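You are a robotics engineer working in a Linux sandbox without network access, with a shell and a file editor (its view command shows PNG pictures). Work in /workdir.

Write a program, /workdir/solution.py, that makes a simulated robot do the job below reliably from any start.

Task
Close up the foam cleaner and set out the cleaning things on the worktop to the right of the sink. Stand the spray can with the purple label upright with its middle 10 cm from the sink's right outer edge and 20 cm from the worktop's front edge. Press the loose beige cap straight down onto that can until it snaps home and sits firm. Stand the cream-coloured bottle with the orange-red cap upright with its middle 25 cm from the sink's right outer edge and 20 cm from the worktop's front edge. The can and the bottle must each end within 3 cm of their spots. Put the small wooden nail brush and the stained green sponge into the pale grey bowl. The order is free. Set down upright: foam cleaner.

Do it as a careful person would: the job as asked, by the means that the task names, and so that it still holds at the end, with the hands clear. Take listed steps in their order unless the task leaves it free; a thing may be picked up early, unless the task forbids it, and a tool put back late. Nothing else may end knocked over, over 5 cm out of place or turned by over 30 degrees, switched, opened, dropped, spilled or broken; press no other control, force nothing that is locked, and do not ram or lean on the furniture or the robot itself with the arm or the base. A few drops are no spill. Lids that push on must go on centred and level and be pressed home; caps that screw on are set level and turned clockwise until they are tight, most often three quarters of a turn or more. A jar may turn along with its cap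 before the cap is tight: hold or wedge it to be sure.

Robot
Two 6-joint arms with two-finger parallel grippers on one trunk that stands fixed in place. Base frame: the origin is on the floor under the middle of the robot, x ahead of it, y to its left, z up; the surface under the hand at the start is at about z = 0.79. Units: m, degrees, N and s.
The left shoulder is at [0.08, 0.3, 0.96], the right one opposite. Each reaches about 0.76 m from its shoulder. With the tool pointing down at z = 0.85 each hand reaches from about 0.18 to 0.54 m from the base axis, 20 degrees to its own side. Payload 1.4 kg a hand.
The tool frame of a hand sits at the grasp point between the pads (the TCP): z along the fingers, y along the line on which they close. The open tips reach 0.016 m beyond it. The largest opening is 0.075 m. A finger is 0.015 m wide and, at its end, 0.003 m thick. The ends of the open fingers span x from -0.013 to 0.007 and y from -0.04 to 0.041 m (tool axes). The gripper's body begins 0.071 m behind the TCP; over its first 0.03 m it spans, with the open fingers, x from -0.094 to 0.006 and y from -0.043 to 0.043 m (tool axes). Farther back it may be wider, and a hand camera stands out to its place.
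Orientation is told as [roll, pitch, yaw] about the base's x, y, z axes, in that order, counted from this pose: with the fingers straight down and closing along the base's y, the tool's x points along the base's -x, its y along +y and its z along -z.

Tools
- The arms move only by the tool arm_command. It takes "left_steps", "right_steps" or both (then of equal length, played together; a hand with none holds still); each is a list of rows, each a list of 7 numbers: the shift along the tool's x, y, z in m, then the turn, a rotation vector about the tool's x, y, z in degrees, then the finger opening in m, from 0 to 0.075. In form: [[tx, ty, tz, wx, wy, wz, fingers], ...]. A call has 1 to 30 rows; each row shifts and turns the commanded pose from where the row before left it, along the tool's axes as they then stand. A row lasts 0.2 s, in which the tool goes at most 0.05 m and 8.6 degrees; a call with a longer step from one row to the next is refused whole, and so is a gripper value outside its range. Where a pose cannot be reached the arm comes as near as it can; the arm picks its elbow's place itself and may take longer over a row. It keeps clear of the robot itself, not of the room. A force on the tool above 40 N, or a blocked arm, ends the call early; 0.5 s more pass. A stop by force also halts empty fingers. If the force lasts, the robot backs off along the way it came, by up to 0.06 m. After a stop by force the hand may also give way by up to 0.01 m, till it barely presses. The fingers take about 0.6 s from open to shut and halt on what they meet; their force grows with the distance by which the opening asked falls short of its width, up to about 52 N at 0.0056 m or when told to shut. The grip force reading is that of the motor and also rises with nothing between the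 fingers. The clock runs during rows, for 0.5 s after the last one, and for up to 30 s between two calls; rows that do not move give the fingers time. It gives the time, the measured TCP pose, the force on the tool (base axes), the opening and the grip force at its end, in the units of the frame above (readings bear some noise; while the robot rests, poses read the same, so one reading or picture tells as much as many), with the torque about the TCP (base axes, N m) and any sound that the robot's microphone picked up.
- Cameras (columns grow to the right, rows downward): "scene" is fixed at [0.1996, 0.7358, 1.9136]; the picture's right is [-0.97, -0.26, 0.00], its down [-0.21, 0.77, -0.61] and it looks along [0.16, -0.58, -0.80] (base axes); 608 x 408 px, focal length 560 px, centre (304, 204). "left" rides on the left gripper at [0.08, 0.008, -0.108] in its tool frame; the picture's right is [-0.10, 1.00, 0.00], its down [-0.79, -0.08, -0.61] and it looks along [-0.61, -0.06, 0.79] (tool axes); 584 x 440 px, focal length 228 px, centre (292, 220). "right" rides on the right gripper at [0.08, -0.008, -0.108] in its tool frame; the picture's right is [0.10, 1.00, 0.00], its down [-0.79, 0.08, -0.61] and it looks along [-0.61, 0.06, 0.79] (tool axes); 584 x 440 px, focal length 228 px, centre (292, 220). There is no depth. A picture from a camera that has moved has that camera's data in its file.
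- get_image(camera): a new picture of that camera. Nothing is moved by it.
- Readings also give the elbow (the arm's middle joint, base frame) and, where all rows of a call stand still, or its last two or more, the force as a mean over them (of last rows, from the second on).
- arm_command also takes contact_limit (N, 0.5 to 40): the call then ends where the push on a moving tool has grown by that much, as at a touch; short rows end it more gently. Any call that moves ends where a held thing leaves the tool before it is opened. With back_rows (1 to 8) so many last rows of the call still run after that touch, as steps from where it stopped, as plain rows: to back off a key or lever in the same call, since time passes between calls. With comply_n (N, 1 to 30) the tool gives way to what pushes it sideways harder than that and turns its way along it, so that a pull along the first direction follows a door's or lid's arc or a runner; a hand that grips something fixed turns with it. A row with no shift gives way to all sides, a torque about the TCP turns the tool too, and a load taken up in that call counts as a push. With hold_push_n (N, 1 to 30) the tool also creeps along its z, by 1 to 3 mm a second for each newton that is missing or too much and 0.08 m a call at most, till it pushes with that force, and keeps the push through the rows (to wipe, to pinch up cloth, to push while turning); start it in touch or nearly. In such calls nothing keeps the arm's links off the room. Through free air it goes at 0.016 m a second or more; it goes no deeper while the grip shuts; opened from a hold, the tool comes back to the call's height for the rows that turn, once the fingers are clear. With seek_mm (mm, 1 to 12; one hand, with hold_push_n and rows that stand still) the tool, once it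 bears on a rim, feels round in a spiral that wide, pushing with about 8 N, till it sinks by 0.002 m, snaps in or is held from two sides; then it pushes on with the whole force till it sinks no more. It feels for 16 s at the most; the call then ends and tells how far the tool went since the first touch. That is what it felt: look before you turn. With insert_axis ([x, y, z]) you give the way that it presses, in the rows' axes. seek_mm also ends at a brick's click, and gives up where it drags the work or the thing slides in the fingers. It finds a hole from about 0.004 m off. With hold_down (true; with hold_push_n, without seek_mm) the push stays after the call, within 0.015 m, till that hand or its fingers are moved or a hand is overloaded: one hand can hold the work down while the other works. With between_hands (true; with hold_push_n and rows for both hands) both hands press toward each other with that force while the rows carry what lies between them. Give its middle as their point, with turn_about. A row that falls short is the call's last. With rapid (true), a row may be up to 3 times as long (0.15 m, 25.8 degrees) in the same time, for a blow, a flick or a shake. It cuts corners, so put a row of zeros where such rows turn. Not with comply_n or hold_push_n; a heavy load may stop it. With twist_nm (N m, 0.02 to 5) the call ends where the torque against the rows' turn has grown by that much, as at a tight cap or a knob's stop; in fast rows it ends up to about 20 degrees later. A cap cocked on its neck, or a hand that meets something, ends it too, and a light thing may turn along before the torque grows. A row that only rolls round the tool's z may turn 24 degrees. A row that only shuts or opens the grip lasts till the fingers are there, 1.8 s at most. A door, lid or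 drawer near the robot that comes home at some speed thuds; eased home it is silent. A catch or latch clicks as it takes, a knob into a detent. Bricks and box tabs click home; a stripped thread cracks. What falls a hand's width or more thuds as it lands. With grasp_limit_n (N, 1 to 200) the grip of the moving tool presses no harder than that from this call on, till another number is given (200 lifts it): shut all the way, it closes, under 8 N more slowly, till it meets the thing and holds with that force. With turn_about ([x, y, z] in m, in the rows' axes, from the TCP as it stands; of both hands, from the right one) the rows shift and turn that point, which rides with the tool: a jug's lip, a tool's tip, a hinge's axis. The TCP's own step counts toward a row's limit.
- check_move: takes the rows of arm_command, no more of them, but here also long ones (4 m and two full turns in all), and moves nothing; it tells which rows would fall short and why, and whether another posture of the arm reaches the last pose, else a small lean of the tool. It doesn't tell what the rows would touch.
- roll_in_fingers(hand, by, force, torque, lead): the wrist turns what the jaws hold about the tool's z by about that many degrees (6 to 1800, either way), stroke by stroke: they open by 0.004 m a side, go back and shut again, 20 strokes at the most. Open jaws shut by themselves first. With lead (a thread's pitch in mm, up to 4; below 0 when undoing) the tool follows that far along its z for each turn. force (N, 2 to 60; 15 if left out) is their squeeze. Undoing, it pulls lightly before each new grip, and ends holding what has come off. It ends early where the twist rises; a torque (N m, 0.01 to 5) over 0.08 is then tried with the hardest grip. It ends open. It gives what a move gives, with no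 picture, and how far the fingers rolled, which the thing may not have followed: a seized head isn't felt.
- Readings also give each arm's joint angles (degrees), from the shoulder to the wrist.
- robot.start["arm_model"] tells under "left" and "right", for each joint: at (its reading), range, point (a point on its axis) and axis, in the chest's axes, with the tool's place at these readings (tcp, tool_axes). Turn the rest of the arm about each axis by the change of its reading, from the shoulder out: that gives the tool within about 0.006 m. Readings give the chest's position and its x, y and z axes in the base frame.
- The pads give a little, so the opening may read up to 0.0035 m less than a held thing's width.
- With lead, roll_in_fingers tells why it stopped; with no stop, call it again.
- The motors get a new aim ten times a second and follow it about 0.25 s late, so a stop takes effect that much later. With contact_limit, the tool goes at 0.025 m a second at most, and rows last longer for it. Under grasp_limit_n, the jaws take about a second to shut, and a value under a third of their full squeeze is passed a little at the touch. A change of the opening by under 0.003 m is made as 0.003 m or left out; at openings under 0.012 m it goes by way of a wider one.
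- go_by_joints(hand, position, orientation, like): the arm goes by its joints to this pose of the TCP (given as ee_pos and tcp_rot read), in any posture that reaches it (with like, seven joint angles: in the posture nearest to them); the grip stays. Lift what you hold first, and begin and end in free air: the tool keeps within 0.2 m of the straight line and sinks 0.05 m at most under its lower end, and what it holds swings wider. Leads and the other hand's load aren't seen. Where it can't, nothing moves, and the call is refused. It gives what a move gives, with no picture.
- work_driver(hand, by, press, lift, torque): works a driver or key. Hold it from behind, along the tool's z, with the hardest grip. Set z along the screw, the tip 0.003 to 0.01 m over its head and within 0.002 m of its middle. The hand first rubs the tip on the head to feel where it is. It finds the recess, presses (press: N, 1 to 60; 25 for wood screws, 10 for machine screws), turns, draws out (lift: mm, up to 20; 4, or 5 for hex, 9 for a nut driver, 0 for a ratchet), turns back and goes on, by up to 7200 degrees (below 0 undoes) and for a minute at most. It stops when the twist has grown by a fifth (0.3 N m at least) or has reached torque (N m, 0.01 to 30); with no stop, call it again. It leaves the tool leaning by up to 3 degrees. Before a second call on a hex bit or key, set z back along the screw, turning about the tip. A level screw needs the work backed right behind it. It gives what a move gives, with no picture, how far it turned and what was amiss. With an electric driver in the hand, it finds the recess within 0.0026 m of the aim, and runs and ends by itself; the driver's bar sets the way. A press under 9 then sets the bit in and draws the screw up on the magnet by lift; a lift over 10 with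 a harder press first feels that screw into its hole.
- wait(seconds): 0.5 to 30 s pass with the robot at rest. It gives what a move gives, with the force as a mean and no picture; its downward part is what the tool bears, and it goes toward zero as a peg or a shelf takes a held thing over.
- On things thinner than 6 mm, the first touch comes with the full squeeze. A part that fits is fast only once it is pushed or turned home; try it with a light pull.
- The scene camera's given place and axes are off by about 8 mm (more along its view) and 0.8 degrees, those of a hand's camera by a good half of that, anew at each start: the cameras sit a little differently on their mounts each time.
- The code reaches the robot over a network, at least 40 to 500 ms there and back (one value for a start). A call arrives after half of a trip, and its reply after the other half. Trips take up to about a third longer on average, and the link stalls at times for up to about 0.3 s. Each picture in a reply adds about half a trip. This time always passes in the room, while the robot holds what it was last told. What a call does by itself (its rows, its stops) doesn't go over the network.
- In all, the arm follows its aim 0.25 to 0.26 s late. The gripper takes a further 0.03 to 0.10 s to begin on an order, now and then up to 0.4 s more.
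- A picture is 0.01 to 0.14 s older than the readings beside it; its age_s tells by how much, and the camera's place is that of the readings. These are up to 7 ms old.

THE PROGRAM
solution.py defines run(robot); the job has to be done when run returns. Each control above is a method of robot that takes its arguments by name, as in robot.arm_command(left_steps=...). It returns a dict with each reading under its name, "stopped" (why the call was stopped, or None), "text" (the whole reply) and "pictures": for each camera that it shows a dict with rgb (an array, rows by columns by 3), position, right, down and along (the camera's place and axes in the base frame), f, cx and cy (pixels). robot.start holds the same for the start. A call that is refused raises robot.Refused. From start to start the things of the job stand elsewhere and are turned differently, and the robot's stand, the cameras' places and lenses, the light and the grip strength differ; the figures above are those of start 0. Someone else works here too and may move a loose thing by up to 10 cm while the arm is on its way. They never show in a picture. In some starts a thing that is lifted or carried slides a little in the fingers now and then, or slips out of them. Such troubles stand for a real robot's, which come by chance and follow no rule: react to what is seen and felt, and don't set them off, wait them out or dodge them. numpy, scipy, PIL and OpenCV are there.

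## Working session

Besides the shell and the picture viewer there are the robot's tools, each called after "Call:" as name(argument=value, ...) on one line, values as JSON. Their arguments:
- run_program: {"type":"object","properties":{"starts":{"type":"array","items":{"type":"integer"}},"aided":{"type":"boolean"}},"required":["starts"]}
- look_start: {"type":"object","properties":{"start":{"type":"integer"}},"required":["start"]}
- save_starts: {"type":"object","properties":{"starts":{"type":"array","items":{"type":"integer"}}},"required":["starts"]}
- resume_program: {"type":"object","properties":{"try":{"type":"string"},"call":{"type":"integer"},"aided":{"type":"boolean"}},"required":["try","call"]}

Start 0 reads:
clock: 0.0
left_ee_pos: [0.3991, 0.3001, 0.8844]
left_tcp_rot: [0.4, -0.5, -0.5]
left_wrist_force: [-0.3, 0.0, 0.2]
left_wrist_torque: [-0.02, -0.02, 0.02]
left_grip_width: 0.0752
left_gripper_force: 0.0
left_joint angles: [0.2, 26.8, 0.0, 93.2, 59.5, 90.4, -0.3]
left_elbow: [0.1991, 0.299, 1.196]
right_ee_pos: [0.3972, -0.3019, 0.8845]
right_tcp_rot: [-0.1, -0.1, 0.0]
right_wrist_force: [-0.1, -0.1, -0.1]
right_wrist_torque: [-0.01, -0.02, 0.0]
right_grip_width: 0.0752
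right_gripper_force: 0.2
right_joint angles: [-0.2, 26.7, 0.0, 93.4, 59.8, 90.1, -0.3]
right_elbow: [0.199, -0.301, 1.1962]
chest position: [-0.0002, -0.0, 0.9599]
chest axes: [[1.0, 0.0, 0.0], [0.0, 1.0, 0.0], [0.0, 0.0, 1.0]]
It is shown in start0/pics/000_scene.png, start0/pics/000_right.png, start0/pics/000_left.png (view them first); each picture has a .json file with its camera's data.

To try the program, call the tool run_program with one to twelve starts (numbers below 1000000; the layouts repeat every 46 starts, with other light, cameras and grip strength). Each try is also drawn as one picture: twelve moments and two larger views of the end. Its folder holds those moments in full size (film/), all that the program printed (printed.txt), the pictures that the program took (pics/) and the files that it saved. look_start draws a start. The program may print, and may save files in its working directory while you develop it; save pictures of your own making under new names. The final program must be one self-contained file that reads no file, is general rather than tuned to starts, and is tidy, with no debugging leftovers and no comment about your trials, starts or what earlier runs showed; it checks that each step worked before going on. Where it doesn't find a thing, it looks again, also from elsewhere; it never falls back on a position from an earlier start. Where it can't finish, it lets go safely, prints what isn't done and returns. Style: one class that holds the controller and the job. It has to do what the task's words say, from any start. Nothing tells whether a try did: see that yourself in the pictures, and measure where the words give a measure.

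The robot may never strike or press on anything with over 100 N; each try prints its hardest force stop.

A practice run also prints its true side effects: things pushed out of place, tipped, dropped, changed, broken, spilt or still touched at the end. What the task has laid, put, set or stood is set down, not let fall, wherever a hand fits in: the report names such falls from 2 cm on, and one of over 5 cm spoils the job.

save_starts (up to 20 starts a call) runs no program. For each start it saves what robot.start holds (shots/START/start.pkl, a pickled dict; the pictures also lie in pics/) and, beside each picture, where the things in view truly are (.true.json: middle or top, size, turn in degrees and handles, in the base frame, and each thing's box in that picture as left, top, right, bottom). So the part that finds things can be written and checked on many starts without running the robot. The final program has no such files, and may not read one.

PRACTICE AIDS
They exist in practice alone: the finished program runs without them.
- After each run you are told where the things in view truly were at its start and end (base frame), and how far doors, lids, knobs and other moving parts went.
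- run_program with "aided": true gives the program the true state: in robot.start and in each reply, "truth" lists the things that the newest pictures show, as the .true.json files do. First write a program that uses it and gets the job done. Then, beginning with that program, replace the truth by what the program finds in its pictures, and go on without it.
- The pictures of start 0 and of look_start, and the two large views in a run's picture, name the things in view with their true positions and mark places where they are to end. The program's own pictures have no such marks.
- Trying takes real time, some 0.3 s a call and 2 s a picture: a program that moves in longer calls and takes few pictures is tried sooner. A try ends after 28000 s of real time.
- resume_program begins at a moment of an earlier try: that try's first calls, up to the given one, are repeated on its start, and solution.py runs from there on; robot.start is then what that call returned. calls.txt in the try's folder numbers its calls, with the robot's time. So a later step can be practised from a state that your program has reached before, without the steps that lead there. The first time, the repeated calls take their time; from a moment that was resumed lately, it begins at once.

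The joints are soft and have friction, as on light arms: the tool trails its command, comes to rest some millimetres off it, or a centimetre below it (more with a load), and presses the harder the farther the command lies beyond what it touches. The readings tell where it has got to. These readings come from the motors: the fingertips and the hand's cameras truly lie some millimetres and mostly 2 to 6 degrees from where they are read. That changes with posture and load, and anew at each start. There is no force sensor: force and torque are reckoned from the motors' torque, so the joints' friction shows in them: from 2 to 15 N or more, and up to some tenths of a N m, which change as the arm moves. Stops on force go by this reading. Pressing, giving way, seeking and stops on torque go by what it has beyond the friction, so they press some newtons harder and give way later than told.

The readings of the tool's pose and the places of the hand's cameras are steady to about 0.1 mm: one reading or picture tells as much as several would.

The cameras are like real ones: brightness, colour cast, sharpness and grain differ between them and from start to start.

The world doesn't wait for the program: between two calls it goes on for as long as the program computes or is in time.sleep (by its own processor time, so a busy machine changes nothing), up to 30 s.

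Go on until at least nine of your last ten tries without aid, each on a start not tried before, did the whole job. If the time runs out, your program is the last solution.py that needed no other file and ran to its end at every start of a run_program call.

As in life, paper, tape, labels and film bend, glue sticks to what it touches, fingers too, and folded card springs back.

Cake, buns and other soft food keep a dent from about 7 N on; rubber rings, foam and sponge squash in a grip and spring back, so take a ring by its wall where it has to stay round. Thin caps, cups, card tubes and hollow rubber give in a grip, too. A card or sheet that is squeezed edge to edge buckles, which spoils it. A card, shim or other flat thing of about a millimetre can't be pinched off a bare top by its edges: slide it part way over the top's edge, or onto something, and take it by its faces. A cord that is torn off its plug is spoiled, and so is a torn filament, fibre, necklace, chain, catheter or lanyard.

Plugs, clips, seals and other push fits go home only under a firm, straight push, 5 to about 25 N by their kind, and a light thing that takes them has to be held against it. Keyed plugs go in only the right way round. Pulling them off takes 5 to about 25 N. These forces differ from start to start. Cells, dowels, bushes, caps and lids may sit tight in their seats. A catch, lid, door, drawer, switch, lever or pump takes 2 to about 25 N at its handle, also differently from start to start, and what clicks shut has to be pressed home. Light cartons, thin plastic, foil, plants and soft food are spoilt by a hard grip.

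```bash
cd /workdir; ls -laR . | head -50; cat start0/pics/*.json; nproc; free -g; python3 --version; pip list 2>/dev/null
```

```text
.:
total 16
drwxr-xr-x  4 agent agent 4096 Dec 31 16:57 .
drwxr-xr-x 22 root  root  4096 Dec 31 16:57 ..
drwxr-xr-x  2 agent agent 4096 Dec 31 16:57 pics
drwxr-xr-x  3 agent agent 4096 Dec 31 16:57 start0

./pics:
total 8
drwxr-xr-x 2 agent agent 4096 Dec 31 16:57 .
drwxr-xr-x 4 agent agent 4096 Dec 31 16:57 ..

./start0:
total 12
drwxr-xr-x 3 agent agent 4096 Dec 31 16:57 .
drwxr-xr-x 4 agent agent 4096 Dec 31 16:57 ..
drwxr-xr-x 2 agent agent 4096 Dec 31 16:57 pics

./start0/pics:
total 1224
drwxr-xr-x 2 agent agent   4096 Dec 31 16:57 .
drwxr-xr-x 3 agent agent   4096 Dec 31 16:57 ..
-rw-r--r-- 1 agent agent    198 Jan  1  1970 000_left.json
-rw-r--r-- 1 agent agent 338066 Jan  1  1970 000_left.png
-rw-r--r-- 1 agent agent    199 Jan  1  1970 000_right.json
-rw-r--r-- 1 agent agent 436697 Jan  1  1970 000_right.png
-rw-r--r-- 1 agent agent    197 Jan  1  1970 000_scene.json
-rw-r--r-- 1 agent agent 451909 Jan  1  1970 000_scene.png
{"position": [0.3186, 0.3072, 0.9912], "right": [0.1066, 0.9943, 0.0062], "down": [0.7818, -0.0878, 0.6173], "along": [0.6143, -0.061, -0.7867], "f": 227.5, "cx": 292.0, "cy": 220.0, "age_s": 0.077}{"position": [0.318, -0.3103, 0.9921], "right": [-0.0974, 0.9952, -0.0032], "down": [0.7869, 0.0789, 0.6121], "along": [0.6095, 0.0571, -0.7907], "f": 227.5, "cx": 292.0, "cy": 220.0, "age_s": 0.103}{"position": [0.1996, 0.7358, 1.9136], "right": [-0.9656, -0.2599, 0.0], "down": [-0.2068, 0.7685, -0.6055], "along": [0.1574, -0.5847, -0.7958], "f": 560.5, "cx": 304.0, "cy": 204.0, "age_s": 0.1}2
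               total        used        free      shared  buff/cache   available
Mem:               3           0           3           0           0           3
Swap:              0           0           0
Python 3.13.15
```

View /workdir/start0/pics/000_scene.png

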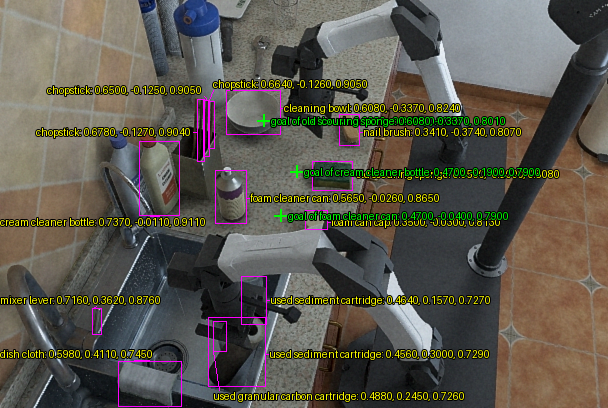

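View /workdir/start0/pics/000_right.png

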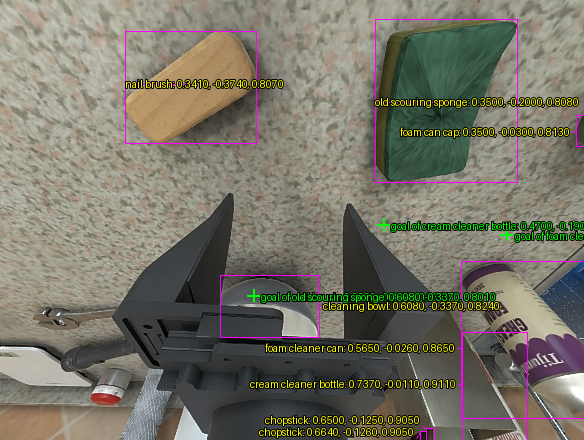

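View /workdir/start0/pics/000_left.png

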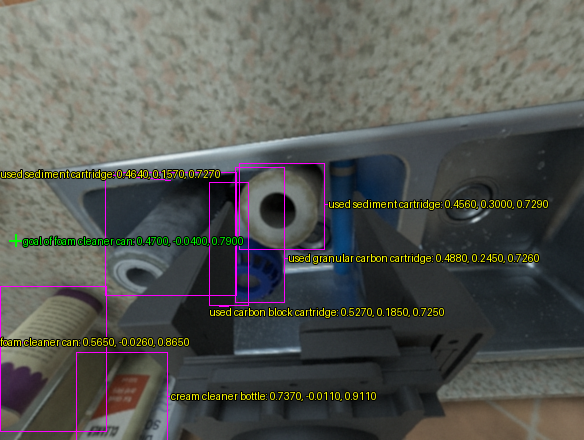

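Call:
save_starts(starts=[0,1,2,3,4,5,6,7,8,9,10,11,12,13,14,15,16,17,18,19])

```text
shots/0: start.pkl, pics/000_scene.true.json, pics/000_right.true.json, pics/000_left.true.json
shots/1: start.pkl, pics/000_scene.true.json, pics/000_right.true.json, pics/000_left.true.json
shots/2: start.pkl, pics/000_scene.true.json, pics/000_right.true.json, pics/000_left.true.json
shots/3: start.pkl, pics/000_scene.true.json, pics/000_right.true.json, pics/000_left.true.json
shots/4: start.pkl, pics/000_scene.true.json, pics/000_right.true.json, pics/000_left.true.json
shots/5: start.pkl, pics/000_scene.true.json, pics/000_right.true.json, pics/000_left.true.json
shots/6: start.pkl, pics/000_scene.true.json, pics/000_right.true.json, pics/000_left.true.json
shots/7: start.pkl, pics/000_scene.true.json, pics/000_right.true.json, pics/000_left.true.json
shots/8: start.pkl, pics/000_scene.true.json, pics/000_right.true.json, pics/000_left.true.json
shots/9: start.pkl, pics/000_scene.true.json, pics/000_right.true.json, pics/000_left.true.json
shots/10: start.pkl, pics/000_scene.true.json, pics/000_right.true.json, pics/000_left.true.json
shots/11: start.pkl, pics/000_scene.true.json, pics/000_right.true.json, pics/000_left.true.json
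shots/12: start.pkl, pics/000_scene.true.json, pics/000_right.true.json, pics/000_left.true.json
shots/13: start.pkl, pics/000_scene.true.json, pics/000_right.true.json, pics/000_left.true.json
shots/14: start.pkl, pics/000_scene.true.json, pics/000_right.true.json, pics/000_left.true.json
shots/15: start.pkl, pics/000_scene.true.json, pics/000_right.true.json, pics/000_left.true.json
shots/16: start.pkl, pics/000_scene.true.json, pics/000_right.true.json, pics/000_left.true.json
shots/17: start.pkl, pics/000_scene.true.json, pics/000_right.true.json, pics/000_left.true.json
shots/18: start.pkl, pics/000_scene.true.json, pics/000_right.true.json, pics/000_left.true.json
shots/19: start.pkl, pics/000_scene.true.json, pics/000_right.true.json, pics/000_left.true.json
```

```bash
cd /workdir; ls -R shots | head -40; python3 -c "
import numpy, scipy, cv2, PIL
print(numpy.__version__, scipy.__version__, cv2.__version__, PIL.__version__)
"; python3 -c "import matplotlib" ; python3 -c "import sklearn"; python3 -c "import torch"; which gcc g++ cc
```

```text
shots:
0
1
10
11
12
13
14
15
16
17
18
19
2
3
4
5
6
7
8
9

shots/0:
pics
start.pkl

shots/0/pics:
000_left.json
000_left.png
000_left.true.json
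000_right.json
000_right.png
000_right.true.json
000_scene.json
000_scene.png
000_scene.true.json

shots/1:
pics
start.pkl
2.3.5 1.16.1 4.12.0 12.3.0Traceback (most recent call last):
  File "<string>", line 1, in <module>
    import matplotlib
ModuleNotFoundError: No module named 'matplotlib'
Traceback (most recent call last):
  File "<string>", line 1, in <module>
    import sklearn
ModuleNotFoundError: No module named 'sklearn'
Traceback (most recent call last):
  File "<string>", line 1, in <module>
    import torch
ModuleNotFoundError: No module named 'torch'
which: no gcc in (/usr/local/sbin:/usr/local/bin:/usr/sbin:/usr/bin:/sbin:/bin)
which: no g++ in (/usr/local/sbin:/usr/local/bin:/usr/sbin:/usr/bin:/sbin:/bin)
which: no cc in (/usr/local/sbin:/usr/local/bin:/usr/sbin:/usr/bin:/sbin:/bin)
```

```bash
cd /workdir; cat shots/0/pics/000_scene.true.json; echo; python3 -c "
import pickle
d=pickle.load(open('shots/0/start.pkl','rb'))
for k,v in d.items():
    if k=='pictures':
        for c,p in v.items(): print(c,{a:(b.shape if hasattr(b,'shape') and a=='rgb' else b) for a,b in p.items()})
    else: print(k,repr(v))
"
```

```text
{"time_s": 0.0, "things": [{"name": "foam cleaner can", "centre": [0.565, -0.026, 0.865], "size": [0.062, 0.062, 0.15], "yaw": -12.0, "tilt": 0, "foot_top_z": [0.79, 0.94], "box": [215, 170, 246, 223]}, {"name": "sink-side worktop", "top": [0.44, -0.11, 0.79], "size": [0.3, 0.3], "yaw": -90.0}, {"name": "cream cleaner bottle", "centre": [0.737, -0.011, 0.911], "size": [0.08, 0.045, 0.243], "yaw": -98.0, "tilt": 0, "foot_top_z": [0.79, 1.033], "box": [139, 141, 179, 215]}, {"name": "nail brush", "centre": [0.341, -0.374, 0.807], "size": [0.095, 0.036, 0.034], "yaw": -62.0, "tilt": 0, "foot_top_z": [0.79, 0.824], "box": [339, 114, 359, 145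]}, {"name": "cleaning bowl", "centre": [0.608, -0.337, 0.824], "size": [0.15, 0.148, 0.068], "yaw": -2.0, "tilt": 0, "foot_top_z": [0.79, 0.858], "box": [226, 90, 280, 134]}, {"name": "old scouring sponge", "centre": [0.35, -0.2, 0.808], "corners": [[0.4, -0.222, 0.793], [0.393, -0.162, 0.792], [0.298, -0.178, 0.792], [0.309, -0.236, 0.793]], "top_z": 0.827, "box": [312, 161, 352, 190]}, {"name": "used sediment cartridge", "centre": [0.456, 0.3, 0.729], "size": [0.06, 0.058, 0.254], "yaw": -89.0, "tilt": 20, "foot_top_z": [0.598, 0.861], "box": [208, 317, 265, 386]}, {"name": "used granular carbon cartridge", "centre": [0.488, 0.245, 0.726], "size": [0.069, 0.069, 0.252], "yaw": -90.0, "tilt": 0, "foot_top_z": [0.6, 0.852], "box": [213, 321, 226, 351]}, {"name": "used sediment cartridge", "centre": [0.464, 0.157, 0.727], "size": [0.062, 0.06, 0.254], "yaw": -90.0, "tilt": 0, "foot_top_z": [0.6, 0.854], "box": [241, 276, 266, 324]}, {"name": "used carbon block cartridge", "centre": [0.527, 0.185, 0.725], "size": [0.07, 0.07, 0.25], "yaw": -80.0, "tilt": 0, "foot_top_z": [0.6, 0.85]}, {"name": "dish cloth", "centre": [0.598, 0.411, 0.745], "corners": [[0.657, 0.399, 0.749], [0.653, 0.445, 0.754], [0.54, 0.448, 0.755], [0.542, 0.392, 0.657]], "top_z": 0.798, "own_corners": [[0.54, 0.448, 0.755], [0.653, 0.445, 0.754], [0.654, 0.4, 0.657], [0.542, 0.392, 0.657]], "lies_open": 0.25, "box": [118, 361, 181, 406]}, {"name": "foam can cap", "centre": [0.35, -0.03, 0.813], "size": [0.061, 0.061, 0.046], "yaw": -90.0, "tilt": 0, "foot_top_z": [0.79, 0.836], "box": [305, 210, 327, 229]}, {"name": "chopstick", "centre": [0.65, -0.125, 0.905], "size": [0.007, 0.006, 0.24], "yaw": -90.0, "tilt": 24, "foot_top_z": [0.793, 1.016], "box": [208, 101, 214, 148]}, {"name": "chopstick", "centre":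 [0.664, -0.126, 0.905], "size": [0.007, 0.006, 0.24], "yaw": -90.0, "tilt": 24, "foot_top_z": [0.793, 1.016], "box": [203, 100, 209, 156]}, {"name": "mixer lever", "centre": [0.716, 0.362, 0.876], "handles": [[0.716, 0.354, 0.883]], "moves": "turns", "axis": [0.0, -0.67, -0.75], "pivot": [0.716, 0.395, 0.846], "now": 0.0, "shut_open": [0.0, 28.0], "box": [92, 308, 101, 334]}, {"name": "chopstick", "centre": [0.678, -0.127, 0.904], "size": [0.007, 0.006, 0.24], "yaw": -90.0, "tilt": 24, "foot_top_z": [0.793, 1.015], "box": [197, 99, 204, 161]}]}
stopped None
text 'clock: 0.0\nleft_ee_pos: [0.3991, 0.3001, 0.8844]\nleft_tcp_rot: [0.4, -0.5, -0.5]\nleft_wrist_force: [-0.3, 0.0, 0.2]\nleft_wrist_torque: [-0.02, -0.02, 0.02]\nleft_grip_width: 0.0752\nleft_gripper_force: 0.0\nleft_joint angles: [0.2, 26.8, 0.0, 93.2, 59.5, 90.4, -0.3]\nleft_elbow: [0.1991, 0.299, 1.196]\nright_ee_pos: [0.3972, -0.3019, 0.8845]\nright_tcp_rot: [-0.1, -0.1, 0.0]\nright_wrist_force: [-0.1, -0.1, -0.1]\nright_wrist_torque: [-0.01, -0.02, 0.0]\nright_grip_width: 0.0752\nright_gripper_force: 0.2\nright_joint angles: [-0.2, 26.7, 0.0, 93.4, 59.8, 90.1, -0.3]\nright_elbow: [0.199, -0.301, 1.1962]\nchest position: [-0.0002, -0.0, 0.9599]\nchest axes: [[1.0, 0.0, 0.0], [0.0, 1.0, 0.0], [0.0, 0.0, 1.0]]'
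clock 0.0
left_ee_pos [0.3991, 0.3001, 0.8844]
left_tcp_rot [0.4, -0.5, -0.5]
left_wrist_force [-0.3, 0.0, 0.2]
left_wrist_torque [-0.02, -0.02, 0.02]
left_grip_width 0.0752
left_gripper_force 0.0
left_joint angles [0.2, 26.8, 0.0, 93.2, 59.5, 90.4, -0.3]
left_elbow [0.1991, 0.299, 1.196]
right_ee_pos [0.3972, -0.3019, 0.8845]
right_tcp_rot [-0.1, -0.1, 0.0]
right_wrist_force [-0.1, -0.1, -0.1]
right_wrist_torque [-0.01, -0.02, 0.0]
right_grip_width 0.0752
right_gripper_force 0.2
right_joint angles [-0.2, 26.7, 0.0, 93.4, 59.8, 90.1, -0.3]
right_elbow [0.199, -0.301, 1.1962]
chest position [-0.0002, -0.0, 0.9599]
chest axes [[1.0, 0.0, 0.0], [0.0, 1.0, 0.0], [0.0, 0.0, 1.0]]
scene {'position': array([0.1996, 0.7358, 1.9136]), 'right': array([-0.9656, -0.2599,  0.    ]), 'down': array([-0.2068,  0.7685, -0.6055]), 'along': array([ 0.1574, -0.5847, -0.7958]), 'f': 560.5, 'cx': 304.0, 'cy': 204.0, 'age_s': 0.1, 'rgb': (408, 608, 3)}
right {'position': array([ 0.318 , -0.3103,  0.9921]), 'right': array([-0.0974,  0.9952, -0.0032]), 'down': array([0.7869, 0.0789, 0.6121]), 'along': array([ 0.6095,  0.0571, -0.7907]), 'f': 227.5, 'cx': 292.0, 'cy': 220.0, 'age_s': 0.103, 'rgb': (440, 584, 3)}
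left {'position': array([0.3186, 0.3072, 0.9912]), 'right': array([0.1066, 0.9943, 0.0062]), 'down': array([ 0.7818, -0.0878,  0.6173]), 'along': array([ 0.6143, -0.061 , -0.7867]), 'f': 227.5, 'cx': 292.0, 'cy': 220.0, 'age_s': 0.077, 'rgb': (440, 584, 3)}
arm_model {'left': {'at': [0.21, 26.79, 0.0, 93.21, 59.52, 90.39, -0.27], 'range': [[-148.0, 173.0], [-88.0, 118.0], [0.0, 0.0], [2.0, 175.0], [-88.0, 88.0], [2.0, 178.0], [-118.0, 118.0]], 'point': [[0.06, 0.3, -0.0409], [0.08, 0.2999, 0.0], [0.08, 0.2999, 0.0], [0.199, 0.2995, 0.2357], [0.4412, 0.2986, 0.1651], [0.4813, 0.2984, 0.0915], [0.4421, 0.2988, 0.0558]], 'axis': [[0.0, 0.0, -1.0], [0.0037, 1.0, 0.0], [0.0, 0.0, 0.0], [0.0037, 1.0, 0.0], [0.0037, 1.0, 0.0], [1.0, -0.0037, 0.0083], [-0.0083, -0.0068, 0.9999]], 'slides': [False, False, False, False, False, False, False], 'tcp': [0.3991, 0.3001, -0.0755], 'tool_axes': [[-0.9999, 0.0085, -0.0083], [0.0084, 0.9999, 0.0068], [0.0083, 0.0068, -0.9999]]}, 'right': {'at': [-0.24, 26.72, 0.0, 93.37, 59.82, 90.09, -0.26], 'range': [[-148.0, 173.0], [-88.0, 118.0], [0.0, 0.0], [2.0, 175.0], [-88.0, 88.0], [2.0, 178.0], [-118.0, 118.0]], 'point': [[0.06, -0.3, -0.0409], [0.08, -0.3001, 0.0], [0.08, -0.3001, 0.0], [0.1987, -0.3006, 0.2358], [0.4408, -0.3016, 0.1649], [0.4804, -0.3018, 0.091], [0.4409, -0.3017, 0.0556]], 'axis': [[0.0, 0.0, 1.0], [0.0043, 1.0, 0.0], [0.0, 0.0, 0.0], [0.0043, 1.0, 0.0], [0.0043, 1.0, 0.0], [-1.0, 0.0043, -0.0015], [0.0015, -0.0016, -1.0]], 'slides': [False, False, False, False, False, False, False], 'tcp': [0.3971, -0.3019, -0.0755], 'tool_axes': [[-1.0, -0.0003, -0.0015], [-0.0003, 1.0, -0.0016], [0.0015, -0.0016, -1.0]]}}
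```

View /workdir/shots/0/pics/000_scene.png

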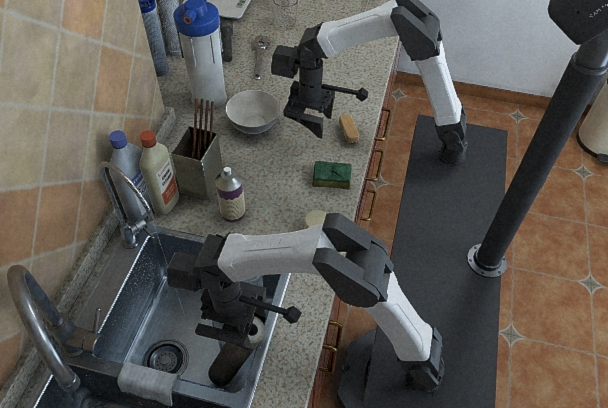

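Call:
save_starts(starts=[20,21,22,23,24,25,26,27,28,29,30,31,32,33,34,35,36,37,38,39])

```text
shots/20: start.pkl, pics/000_scene.true.json, pics/000_right.true.json, pics/000_left.true.json
shots/21: start.pkl, pics/000_scene.true.json, pics/000_right.true.json, pics/000_left.true.json
shots/22: start.pkl, pics/000_scene.true.json, pics/000_right.true.json, pics/000_left.true.json
shots/23: start.pkl, pics/000_scene.true.json, pics/000_right.true.json, pics/000_left.true.json
shots/24: start.pkl, pics/000_scene.true.json, pics/000_right.true.json, pics/000_left.true.json
shots/25: start.pkl, pics/000_scene.true.json, pics/000_right.true.json, pics/000_left.true.json
shots/26: start.pkl, pics/000_scene.true.json, pics/000_right.true.json, pics/000_left.true.json
shots/27: start.pkl, pics/000_scene.true.json, pics/000_right.true.json, pics/000_left.true.json
shots/28: start.pkl, pics/000_scene.true.json, pics/000_right.true.json, pics/000_left.true.json
shots/29: start.pkl, pics/000_scene.true.json, pics/000_right.true.json, pics/000_left.true.json
shots/30: start.pkl, pics/000_scene.true.json, pics/000_right.true.json, pics/000_left.true.json
shots/31: start.pkl, pics/000_scene.true.json, pics/000_right.true.json, pics/000_left.true.json
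shots/32: start.pkl, pics/000_scene.true.json, pics/000_right.true.json, pics/000_left.true.json
shots/33: start.pkl, pics/000_scene.true.json, pics/000_right.true.json, pics/000_left.true.json
shots/34: start.pkl, pics/000_scene.true.json, pics/000_right.true.json, pics/000_left.true.json
shots/35: start.pkl, pics/000_scene.true.json, pics/000_right.true.json, pics/000_left.true.json
shots/36: start.pkl, pics/000_scene.true.json, pics/000_right.true.json, pics/000_left.true.json
shots/37: start.pkl, pics/000_scene.true.json, pics/000_right.true.json, pics/000_left.true.json
shots/38: start.pkl, pics/000_scene.true.json, pics/000_right.true.json, pics/000_left.true.json
shots/39: start.pkl, pics/000_scene.true.json, pics/000_right.true.json, pics/000_left.true.json
```

Call:
save_starts(starts=[40,41,42,43,44,45,46,47,48,49,92,138])

```text
shots/40: start.pkl, pics/000_scene.true.json, pics/000_right.true.json, pics/000_left.true.json
shots/41: start.pkl, pics/000_scene.true.json, pics/000_right.true.json, pics/000_left.true.json
shots/42: start.pkl, pics/000_scene.true.json, pics/000_right.true.json, pics/000_left.true.json
shots/43: start.pkl, pics/000_scene.true.json, pics/000_right.true.json, pics/000_left.true.json
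shots/44: start.pkl, pics/000_scene.true.json, pics/000_right.true.json, pics/000_left.true.json
shots/45: start.pkl, pics/000_scene.true.json, pics/000_right.true.json, pics/000_left.true.json
shots/46: start.pkl, pics/000_scene.true.json, pics/000_right.true.json, pics/000_left.true.json
shots/47: start.pkl, pics/000_scene.true.json, pics/000_right.true.json, pics/000_left.true.json
shots/48: start.pkl, pics/000_scene.true.json, pics/000_right.true.json, pics/000_left.true.json
shots/49: start.pkl, pics/000_scene.true.json, pics/000_right.true.json, pics/000_left.true.json
shots/92: start.pkl, pics/000_scene.true.json, pics/000_right.true.json, pics/000_left.true.json
shots/138: start.pkl, pics/000_scene.true.json, pics/000_right.true.json, pics/000_left.true.json
```

```bash
cd /workdir; ls shots | wc -l; mkdir -p dev; cat > dev/tab.py <<'E'
import json,pickle,os
import numpy as np
names=['foam cleaner can','foam can cap','cream cleaner bottle','nail brush','old scouring sponge','cleaning bowl','sink-side worktop']
for s in sorted(int(x) for x in os.listdir('shots')):
    T={}
    for c in ['scene','right','left']:
        for t in json.load(open(f'shots/{s}/pics/000_{c}.true.json'))['things']:
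            T.setdefault(t['name'],t)
    o=f'{s:3d} '
    for n in names:
        t=T.get(n)
        if t is None: o+=' | --- '; continue
        c=t.get('centre',t.get('top'))
        o+=' | %.3f %.3f %.3f %s'%(*c,('%4d'%t['yaw'] if 'yaw' in t else '')) + (' T%d'%t['tilt'] if t.get('tilt') else '')
    print(o)
E
python3 dev/tab.py
```

```text
52
  0  | 0.565 -0.026 0.865  -12 | 0.350 -0.030 0.813  -90 | 0.737 -0.011 0.911  -98 | 0.341 -0.374 0.807  -62 | 0.350 -0.200 0.808  | 0.608 -0.337 0.824   -2 | 0.440 -0.110 0.790  -90
  1  | 0.649 -0.033 0.865   77 | 0.350 -0.080 0.813  -90 | 0.737 -0.061 0.911  -98 | 0.345 -0.425 0.807 -126 | 0.350 -0.250 0.808  | 0.521 -0.557 0.824 -171 | 0.440 -0.160 0.790  -90
  2  | 0.563 -0.068 0.865  131 | 0.350 -0.080 0.813  -90 | 0.737 -0.061 0.911  -98 | 0.397 -0.360 0.807  -54 | 0.350 -0.250 0.808  | 0.604 -0.437 0.824  -25 | 0.440 -0.160 0.790  -90
  3  | 0.774 -0.174 0.865  126 | 0.350 -0.080 0.813  -90 | 0.737 -0.061 0.911  -98 | 0.371 -0.380 0.807   37 | 0.350 -0.250 0.808  | 0.603 -0.442 0.824 -111 | 0.440 -0.160 0.790  -90
  4  | 0.617 0.077 0.865   46 | 0.350 0.020 0.813  -90 | 0.737 0.039 0.911  -98 | 0.294 -0.401 0.807   78 | 0.350 -0.150 0.808  | 0.519 -0.474 0.824  169 | 0.440 -0.060 0.790  -90
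  5  | 0.679 0.142 0.865 -114 | 0.350 0.120 0.813  -90 | 0.737 0.139 0.911  -98 | 0.350 -0.154 0.807  141 | 0.350 -0.050 0.808  | 0.509 -0.356 0.824  -39 | 0.440 0.040 0.790  -90
  6  | 0.631 -0.019 0.867    2 T3 | 0.350 -0.080 0.813  -90 | 0.737 -0.061 0.911  -98 | 0.319 -0.373 0.807  -86 | 0.350 -0.250 0.808  | 0.570 -0.441 0.824 -113 | 0.440 -0.160 0.790  -90
  7  | 0.566 -0.022 0.865  116 | 0.350 0.020 0.813  -90 | 0.737 0.039 0.911  -98 | 0.362 -0.345 0.807  -52 | 0.350 -0.150 0.808  | 0.527 -0.358 0.824  -96 | 0.440 -0.060 0.790  -90
  8  | 0.587 -0.043 0.865   80 | 0.350 -0.080 0.813  -90 | 0.737 -0.061 0.911  -98 | 0.309 -0.433 0.807  -85 | 0.350 -0.250 0.808  | 0.576 -0.434 0.824  -23 | 0.440 -0.160 0.790  -90
  9  | 0.786 -0.160 0.865 -157 | 0.350 -0.080 0.813  -90 | 0.737 -0.061 0.911  -98 | 0.392 -0.400 0.807 -111 | 0.350 -0.250 0.808  | 0.570 -0.416 0.824  172 | 0.440 -0.160 0.790  -90
 10  | 0.556 -0.067 0.865  -49 | 0.350 -0.030 0.813  -90 | 0.737 -0.011 0.911  -98 | 0.392 -0.326 0.807   95 | 0.350 -0.200 0.808  | 0.494 -0.524 0.824  174 | 0.440 -0.110 0.790  -90
 11  | 0.568 -0.061 0.865  -56 | 0.350 -0.030 0.813  -90 | 0.737 -0.011 0.911  -98 | 0.396 -0.499 0.807  174 | 0.350 -0.200 0.808  | 0.438 -0.384 0.824   87 | 0.440 -0.110 0.790  -90
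 12  | 0.517 0.078 0.865 -163 | 0.300 0.070 0.813  -90 | 0.687 0.089 0.911  -98 | 0.369 -0.202 0.807   77 | 0.300 -0.100 0.808  | 0.437 -0.404 0.824  -76 | 0.390 -0.010 0.790  -90
 13  | 0.628 0.064 0.865   10 | 0.350 0.020 0.813  -90 | 0.737 0.039 0.911  -98 | 0.310 -0.409 0.807  145 | 0.350 -0.150 0.808  | 0.507 -0.400 0.824   16 | 0.440 -0.060 0.790  -90
 14  | 0.531 0.170 0.865  -82 | 0.300 0.170 0.813  -90 | 0.687 0.189 0.911  -98 | 0.281 -0.151 0.807 -102 | 0.300 0.000 0.808  | 0.493 -0.320 0.824    0 | 0.390 0.090 0.790  -90
 15  | 0.663 -0.017 0.867  179 T3 | 0.350 -0.080 0.813  -90 | 0.737 -0.061 0.911  -98 | 0.419 -0.386 0.807  -74 | 0.350 -0.250 0.808  | 0.589 -0.438 0.824  -27 | 0.440 -0.160 0.790  -90
 16  | 0.543 0.078 0.865  -53 | 0.350 0.020 0.813  -90 | 0.737 0.039 0.911  -98 | 0.398 -0.277 0.807  176 | 0.350 -0.150 0.808  | 0.562 -0.327 0.824  -14 | 0.440 -0.060 0.790  -90
 17  | 0.648 -0.042 0.865 -117 | 0.350 -0.080 0.813  -90 | 0.737 -0.061 0.911  -98 | 0.346 -0.431 0.807  -70 | 0.350 -0.250 0.808  | 0.508 -0.496 0.824 -104 | 0.440 -0.160 0.790  -90
 18  | 0.662 0.079 0.865   -1 | 0.350 0.020 0.813  -90 | 0.737 0.039 0.911  -98 | 0.325 -0.262 0.807  154 | 0.350 -0.150 0.808  | 0.495 -0.355 0.824  110 | 0.440 -0.060 0.790  -90
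 19  | 0.637 -0.033 0.865 -125 | 0.350 -0.080 0.813  -90 | 0.737 -0.061 0.911  -98 | 0.334 -0.364 0.807   60 | 0.350 -0.250 0.808  | 0.489 -0.442 0.824 -105 | 0.440 -0.160 0.790  -90
 20  | 0.645 0.079 0.865   81 | 0.350 0.020 0.813  -90 | 0.737 0.039 0.911  -98 | 0.346 -0.355 0.807 -160 | 0.350 -0.150 0.808  | 0.599 -0.296 0.824   90 | 0.440 -0.060 0.790  -90
 21  | 0.616 0.063 0.865  -62 | 0.350 0.020 0.813  -90 | 0.737 0.039 0.911  -98 | 0.334 -0.380 0.807   67 | 0.350 -0.150 0.808  | 0.548 -0.319 0.824  170 | 0.440 -0.060 0.790  -90
 22  | 0.647 0.078 0.865 -136 | 0.350 0.020 0.813  -90 | 0.737 0.039 0.911  -98 | 0.383 -0.385 0.807   88 | 0.350 -0.150 0.808  | 0.617 -0.320 0.824 -102 | 0.440 -0.060 0.790  -90
 23  | 0.511 0.052 0.865  126 | 0.300 0.070 0.813  -90 | 0.687 0.089 0.911  -98 | 0.363 -0.354 0.807 -110 | 0.300 -0.100 0.808  | 0.553 -0.262 0.824  -81 | 0.390 -0.010 0.790  -90
 24  | 0.624 -0.037 0.865   89 | 0.350 -0.080 0.813  -90 | 0.737 -0.061 0.911  -98 | 0.422 -0.498 0.807   68 | 0.350 -0.250 0.808  | 0.581 -0.436 0.824  -43 | 0.440 -0.160 0.790  -90
 25  | 0.575 0.093 0.865  -60 | 0.350 0.120 0.813  -90 | 0.737 0.139 0.911  -98 | 0.319 -0.208 0.807  -84 | 0.350 -0.050 0.808  | 0.470 -0.349 0.824   58 | 0.440 0.040 0.790  -90
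 26  | 0.572 -0.071 0.865  -21 | 0.350 -0.080 0.813  -90 | 0.737 -0.061 0.911  -98 | 0.353 -0.477 0.807  128 | 0.350 -0.250 0.808  | 0.499 -0.471 0.824  -87 | 0.440 -0.160 0.790  -90
 27  | 0.643 0.079 0.865  159 | 0.350 0.020 0.813  -90 | 0.737 0.039 0.911  -98 | 0.371 -0.381 0.807    0 | 0.350 -0.150 0.808  | 0.532 -0.335 0.824   99 | 0.440 -0.060 0.790  -90
 28  | 0.628 -0.045 0.865   72 | 0.350 -0.080 0.813  -90 | 0.737 -0.061 0.911  -98 | 0.315 -0.506 0.807 -171 | 0.350 -0.250 0.808  | 0.475 -0.530 0.824  -81 | 0.440 -0.160 0.790  -90
 29  | 0.591 0.106 0.865  -80 | 0.300 0.070 0.813  -90 | 0.687 0.089 0.911  -98 | 0.335 -0.245 0.807  -25 | 0.300 -0.100 0.808  | 0.465 -0.437 0.824  106 | 0.390 -0.010 0.790  -90
 30  | 0.658 -0.037 0.865    1 | 0.350 -0.080 0.813  -90 | 0.737 -0.061 0.911  -98 | 0.331 -0.386 0.807 -141 | 0.350 -0.250 0.808  | 0.543 -0.427 0.824   61 | 0.440 -0.160 0.790  -90
 31  | 0.579 0.009 0.865   89 | 0.350 0.020 0.813  -90 | 0.737 0.039 0.911  -98 | 0.417 -0.351 0.807   92 | 0.350 -0.150 0.808  | 0.605 -0.356 0.824  102 | 0.440 -0.060 0.790  -90
 32  | 0.518 -0.052 0.865 -150 | 0.300 -0.080 0.813  -90 | 0.687 -0.061 0.911  -98 | 0.341 -0.465 0.807  -34 | 0.300 -0.250 0.808  | 0.558 -0.465 0.824 -164 | 0.390 -0.160 0.790  -90
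 33  | 0.569 0.123 0.865  -58 | 0.350 0.120 0.813  -90 | 0.737 0.139 0.911  -98 | 0.317 -0.206 0.807  -53 | 0.350 -0.050 0.808  | 0.493 -0.289 0.824  158 | 0.440 0.040 0.790  -90
 34  | 0.517 -0.137 0.865  100 | 0.300 -0.080 0.813  -90 | 0.687 -0.061 0.911  -98 | 0.348 -0.440 0.807 -143 | 0.300 -0.250 0.808  | 0.563 -0.389 0.824   10 | 0.390 -0.160 0.790  -90
 35  | 0.601 0.114 0.865 -112 | ---  | 0.687 0.089 0.911  -98 | 0.314 -0.221 0.807  -53 | 0.300 -0.100 0.808  | 0.526 -0.241 0.824   85 | 0.390 -0.010 0.790  -90
 36  | 0.566 -0.101 0.865 -156 | 0.350 -0.080 0.813  -90 | 0.737 -0.061 0.911  -98 | 0.309 -0.490 0.807  -50 | 0.350 -0.250 0.808  | 0.559 -0.404 0.824   41 | 0.440 -0.160 0.790  -90
 37  | 0.595 0.024 0.865  -99 | 0.350 -0.030 0.813  -90 | 0.737 -0.011 0.911  -98 | 0.324 -0.419 0.807  -61 | 0.350 -0.200 0.808  | 0.495 -0.472 0.824  144 | 0.440 -0.110 0.790  -90
 38  | 0.593 -0.028 0.865  -12 | 0.350 -0.080 0.813  -90 | 0.737 -0.061 0.911  -98 | 0.384 -0.409 0.807   31 | 0.350 -0.250 0.808  | 0.628 -0.390 0.824   93 | 0.440 -0.160 0.790  -90
 39  | 0.564 -0.088 0.865 -104 | 0.350 -0.130 0.813  -90 | 0.737 -0.111 0.911  -98 | 0.313 -0.436 0.807   18 | 0.350 -0.300 0.808  | 0.583 -0.461 0.824   -6 | 0.440 -0.210 0.790  -90
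 40  | 0.596 0.226 0.865   32 | 0.300 0.170 0.813  -90 | 0.687 0.189 0.911  -98 | 0.268 -0.101 0.807 -129 | 0.300 0.000 0.808  | 0.537 -0.170 0.824  117 | 0.390 0.090 0.790  -90
 41  | 0.594 0.160 0.865  150 | 0.350 0.120 0.813  -90 | 0.737 0.139 0.911  -98 | 0.362 -0.164 0.807   96 | 0.350 -0.050 0.808  | 0.506 -0.343 0.824   77 | 0.440 0.040 0.790  -90
 42  | 0.553 -0.122 0.865   31 | 0.350 -0.080 0.813  -90 | 0.737 -0.061 0.911  -98 | 0.354 -0.534 0.807  -23 | 0.350 -0.250 0.808  | 0.544 -0.394 0.824   15 | 0.440 -0.160 0.790  -90
 43  | 0.637 0.065 0.865  -88 | 0.350 0.020 0.813  -90 | 0.737 0.039 0.911  -98 | 0.377 -0.268 0.807   98 | 0.350 -0.150 0.808  | 0.531 -0.410 0.824    4 | 0.440 -0.060 0.790  -90
 44  | 0.584 -0.024 0.865 -138 | 0.350 -0.080 0.813  -90 | 0.737 -0.061 0.911  -98 | 0.350 -0.370 0.807  106 | 0.350 -0.250 0.808  | 0.499 -0.407 0.824 -109 | 0.440 -0.160 0.790  -90
 45  | 0.569 -0.060 0.865   30 | 0.350 -0.030 0.813  -90 | 0.737 -0.011 0.911  -98 | 0.365 -0.501 0.807 -107 | 0.350 -0.200 0.808  | 0.528 -0.344 0.824   16 | 0.440 -0.110 0.790  -90
 46  | 0.565 -0.026 0.865  -12 | 0.350 -0.030 0.813  -90 | 0.737 -0.011 0.911  -98 | 0.341 -0.374 0.807  -62 | 0.350 -0.200 0.808  | 0.608 -0.337 0.824   -2 | 0.440 -0.110 0.790  -90
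 47  | 0.649 -0.033 0.865   77 | 0.350 -0.080 0.813  -90 | 0.737 -0.061 0.911  -98 | 0.345 -0.425 0.807 -126 | 0.350 -0.250 0.808  | 0.521 -0.557 0.824 -171 | 0.440 -0.160 0.790  -90
 48  | 0.563 -0.068 0.865  131 | 0.350 -0.080 0.813  -90 | 0.737 -0.061 0.911  -98 | 0.397 -0.360 0.807  -54 | 0.350 -0.250 0.808  | 0.604 -0.437 0.824  -25 | 0.440 -0.160 0.790  -90
 49  | 0.774 -0.174 0.865  126 | 0.350 -0.080 0.813  -90 | 0.737 -0.061 0.911  -98 | 0.371 -0.380 0.807   37 | 0.350 -0.250 0.808  | 0.603 -0.442 0.824 -111 | 0.440 -0.160 0.790  -90
 92  | 0.565 -0.026 0.865  -12 | 0.350 -0.030 0.813  -90 | 0.737 -0.011 0.911  -98 | 0.341 -0.374 0.807  -62 | 0.350 -0.200 0.808  | 0.608 -0.337 0.824   -2 | 0.440 -0.110 0.790  -90
138  | 0.565 -0.026 0.865  -12 | 0.350 -0.030 0.813  -90 | 0.737 -0.011 0.911  -98 | 0.341 -0.374 0.807  -62 | 0.350 -0.200 0.808  | 0.608 -0.337 0.824   -2 | 0.440 -0.110 0.790  -90
```

```bash
cd /workdir; cat > dev/mont.py <<'E'
import sys
from PIL import Image, ImageDraw
def mont(files,cols,out,scale=1.0,labels=None,crop=None):
    ims=[Image.open(f).convert('RGB') if isinstance(f,str) else Image.fromarray(f) for f in files]
    if crop: ims=[i.crop(crop) for i in ims]
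    ims=[i.resize((int(i.width*scale),int(i.height*scale)),Image.LANCZOS) for i in ims]
    w=max(i.width for i in ims);h=max(i.height for i in ims)
    rows=(len(ims)+cols-1)//cols
    M=Image.new('RGB',(w*cols,h*rows))
    for k,i in enumerate(ims):
        d=ImageDraw.Draw(i); d.text((3,3),str(labels[k] if labels else (files[k][-28:] if isinstance(files[k],str) else k)),fill=(255,255,0))
        M.paste(i,((k%cols)*w,(k//cols)*h))
    M.save(out)
if __name__=='__main__':
    mont(sys.argv[4:],int(sys.argv[2]),sys.argv[1],float(sys.argv[3]))
E
python3 dev/mont.py /tmp/m1.png 3 1 $(for s in 1 3 5 6 9 11 14 34 40; do echo shots/$s/pics/000_scene.png; done)
```

```text
(no output)
```

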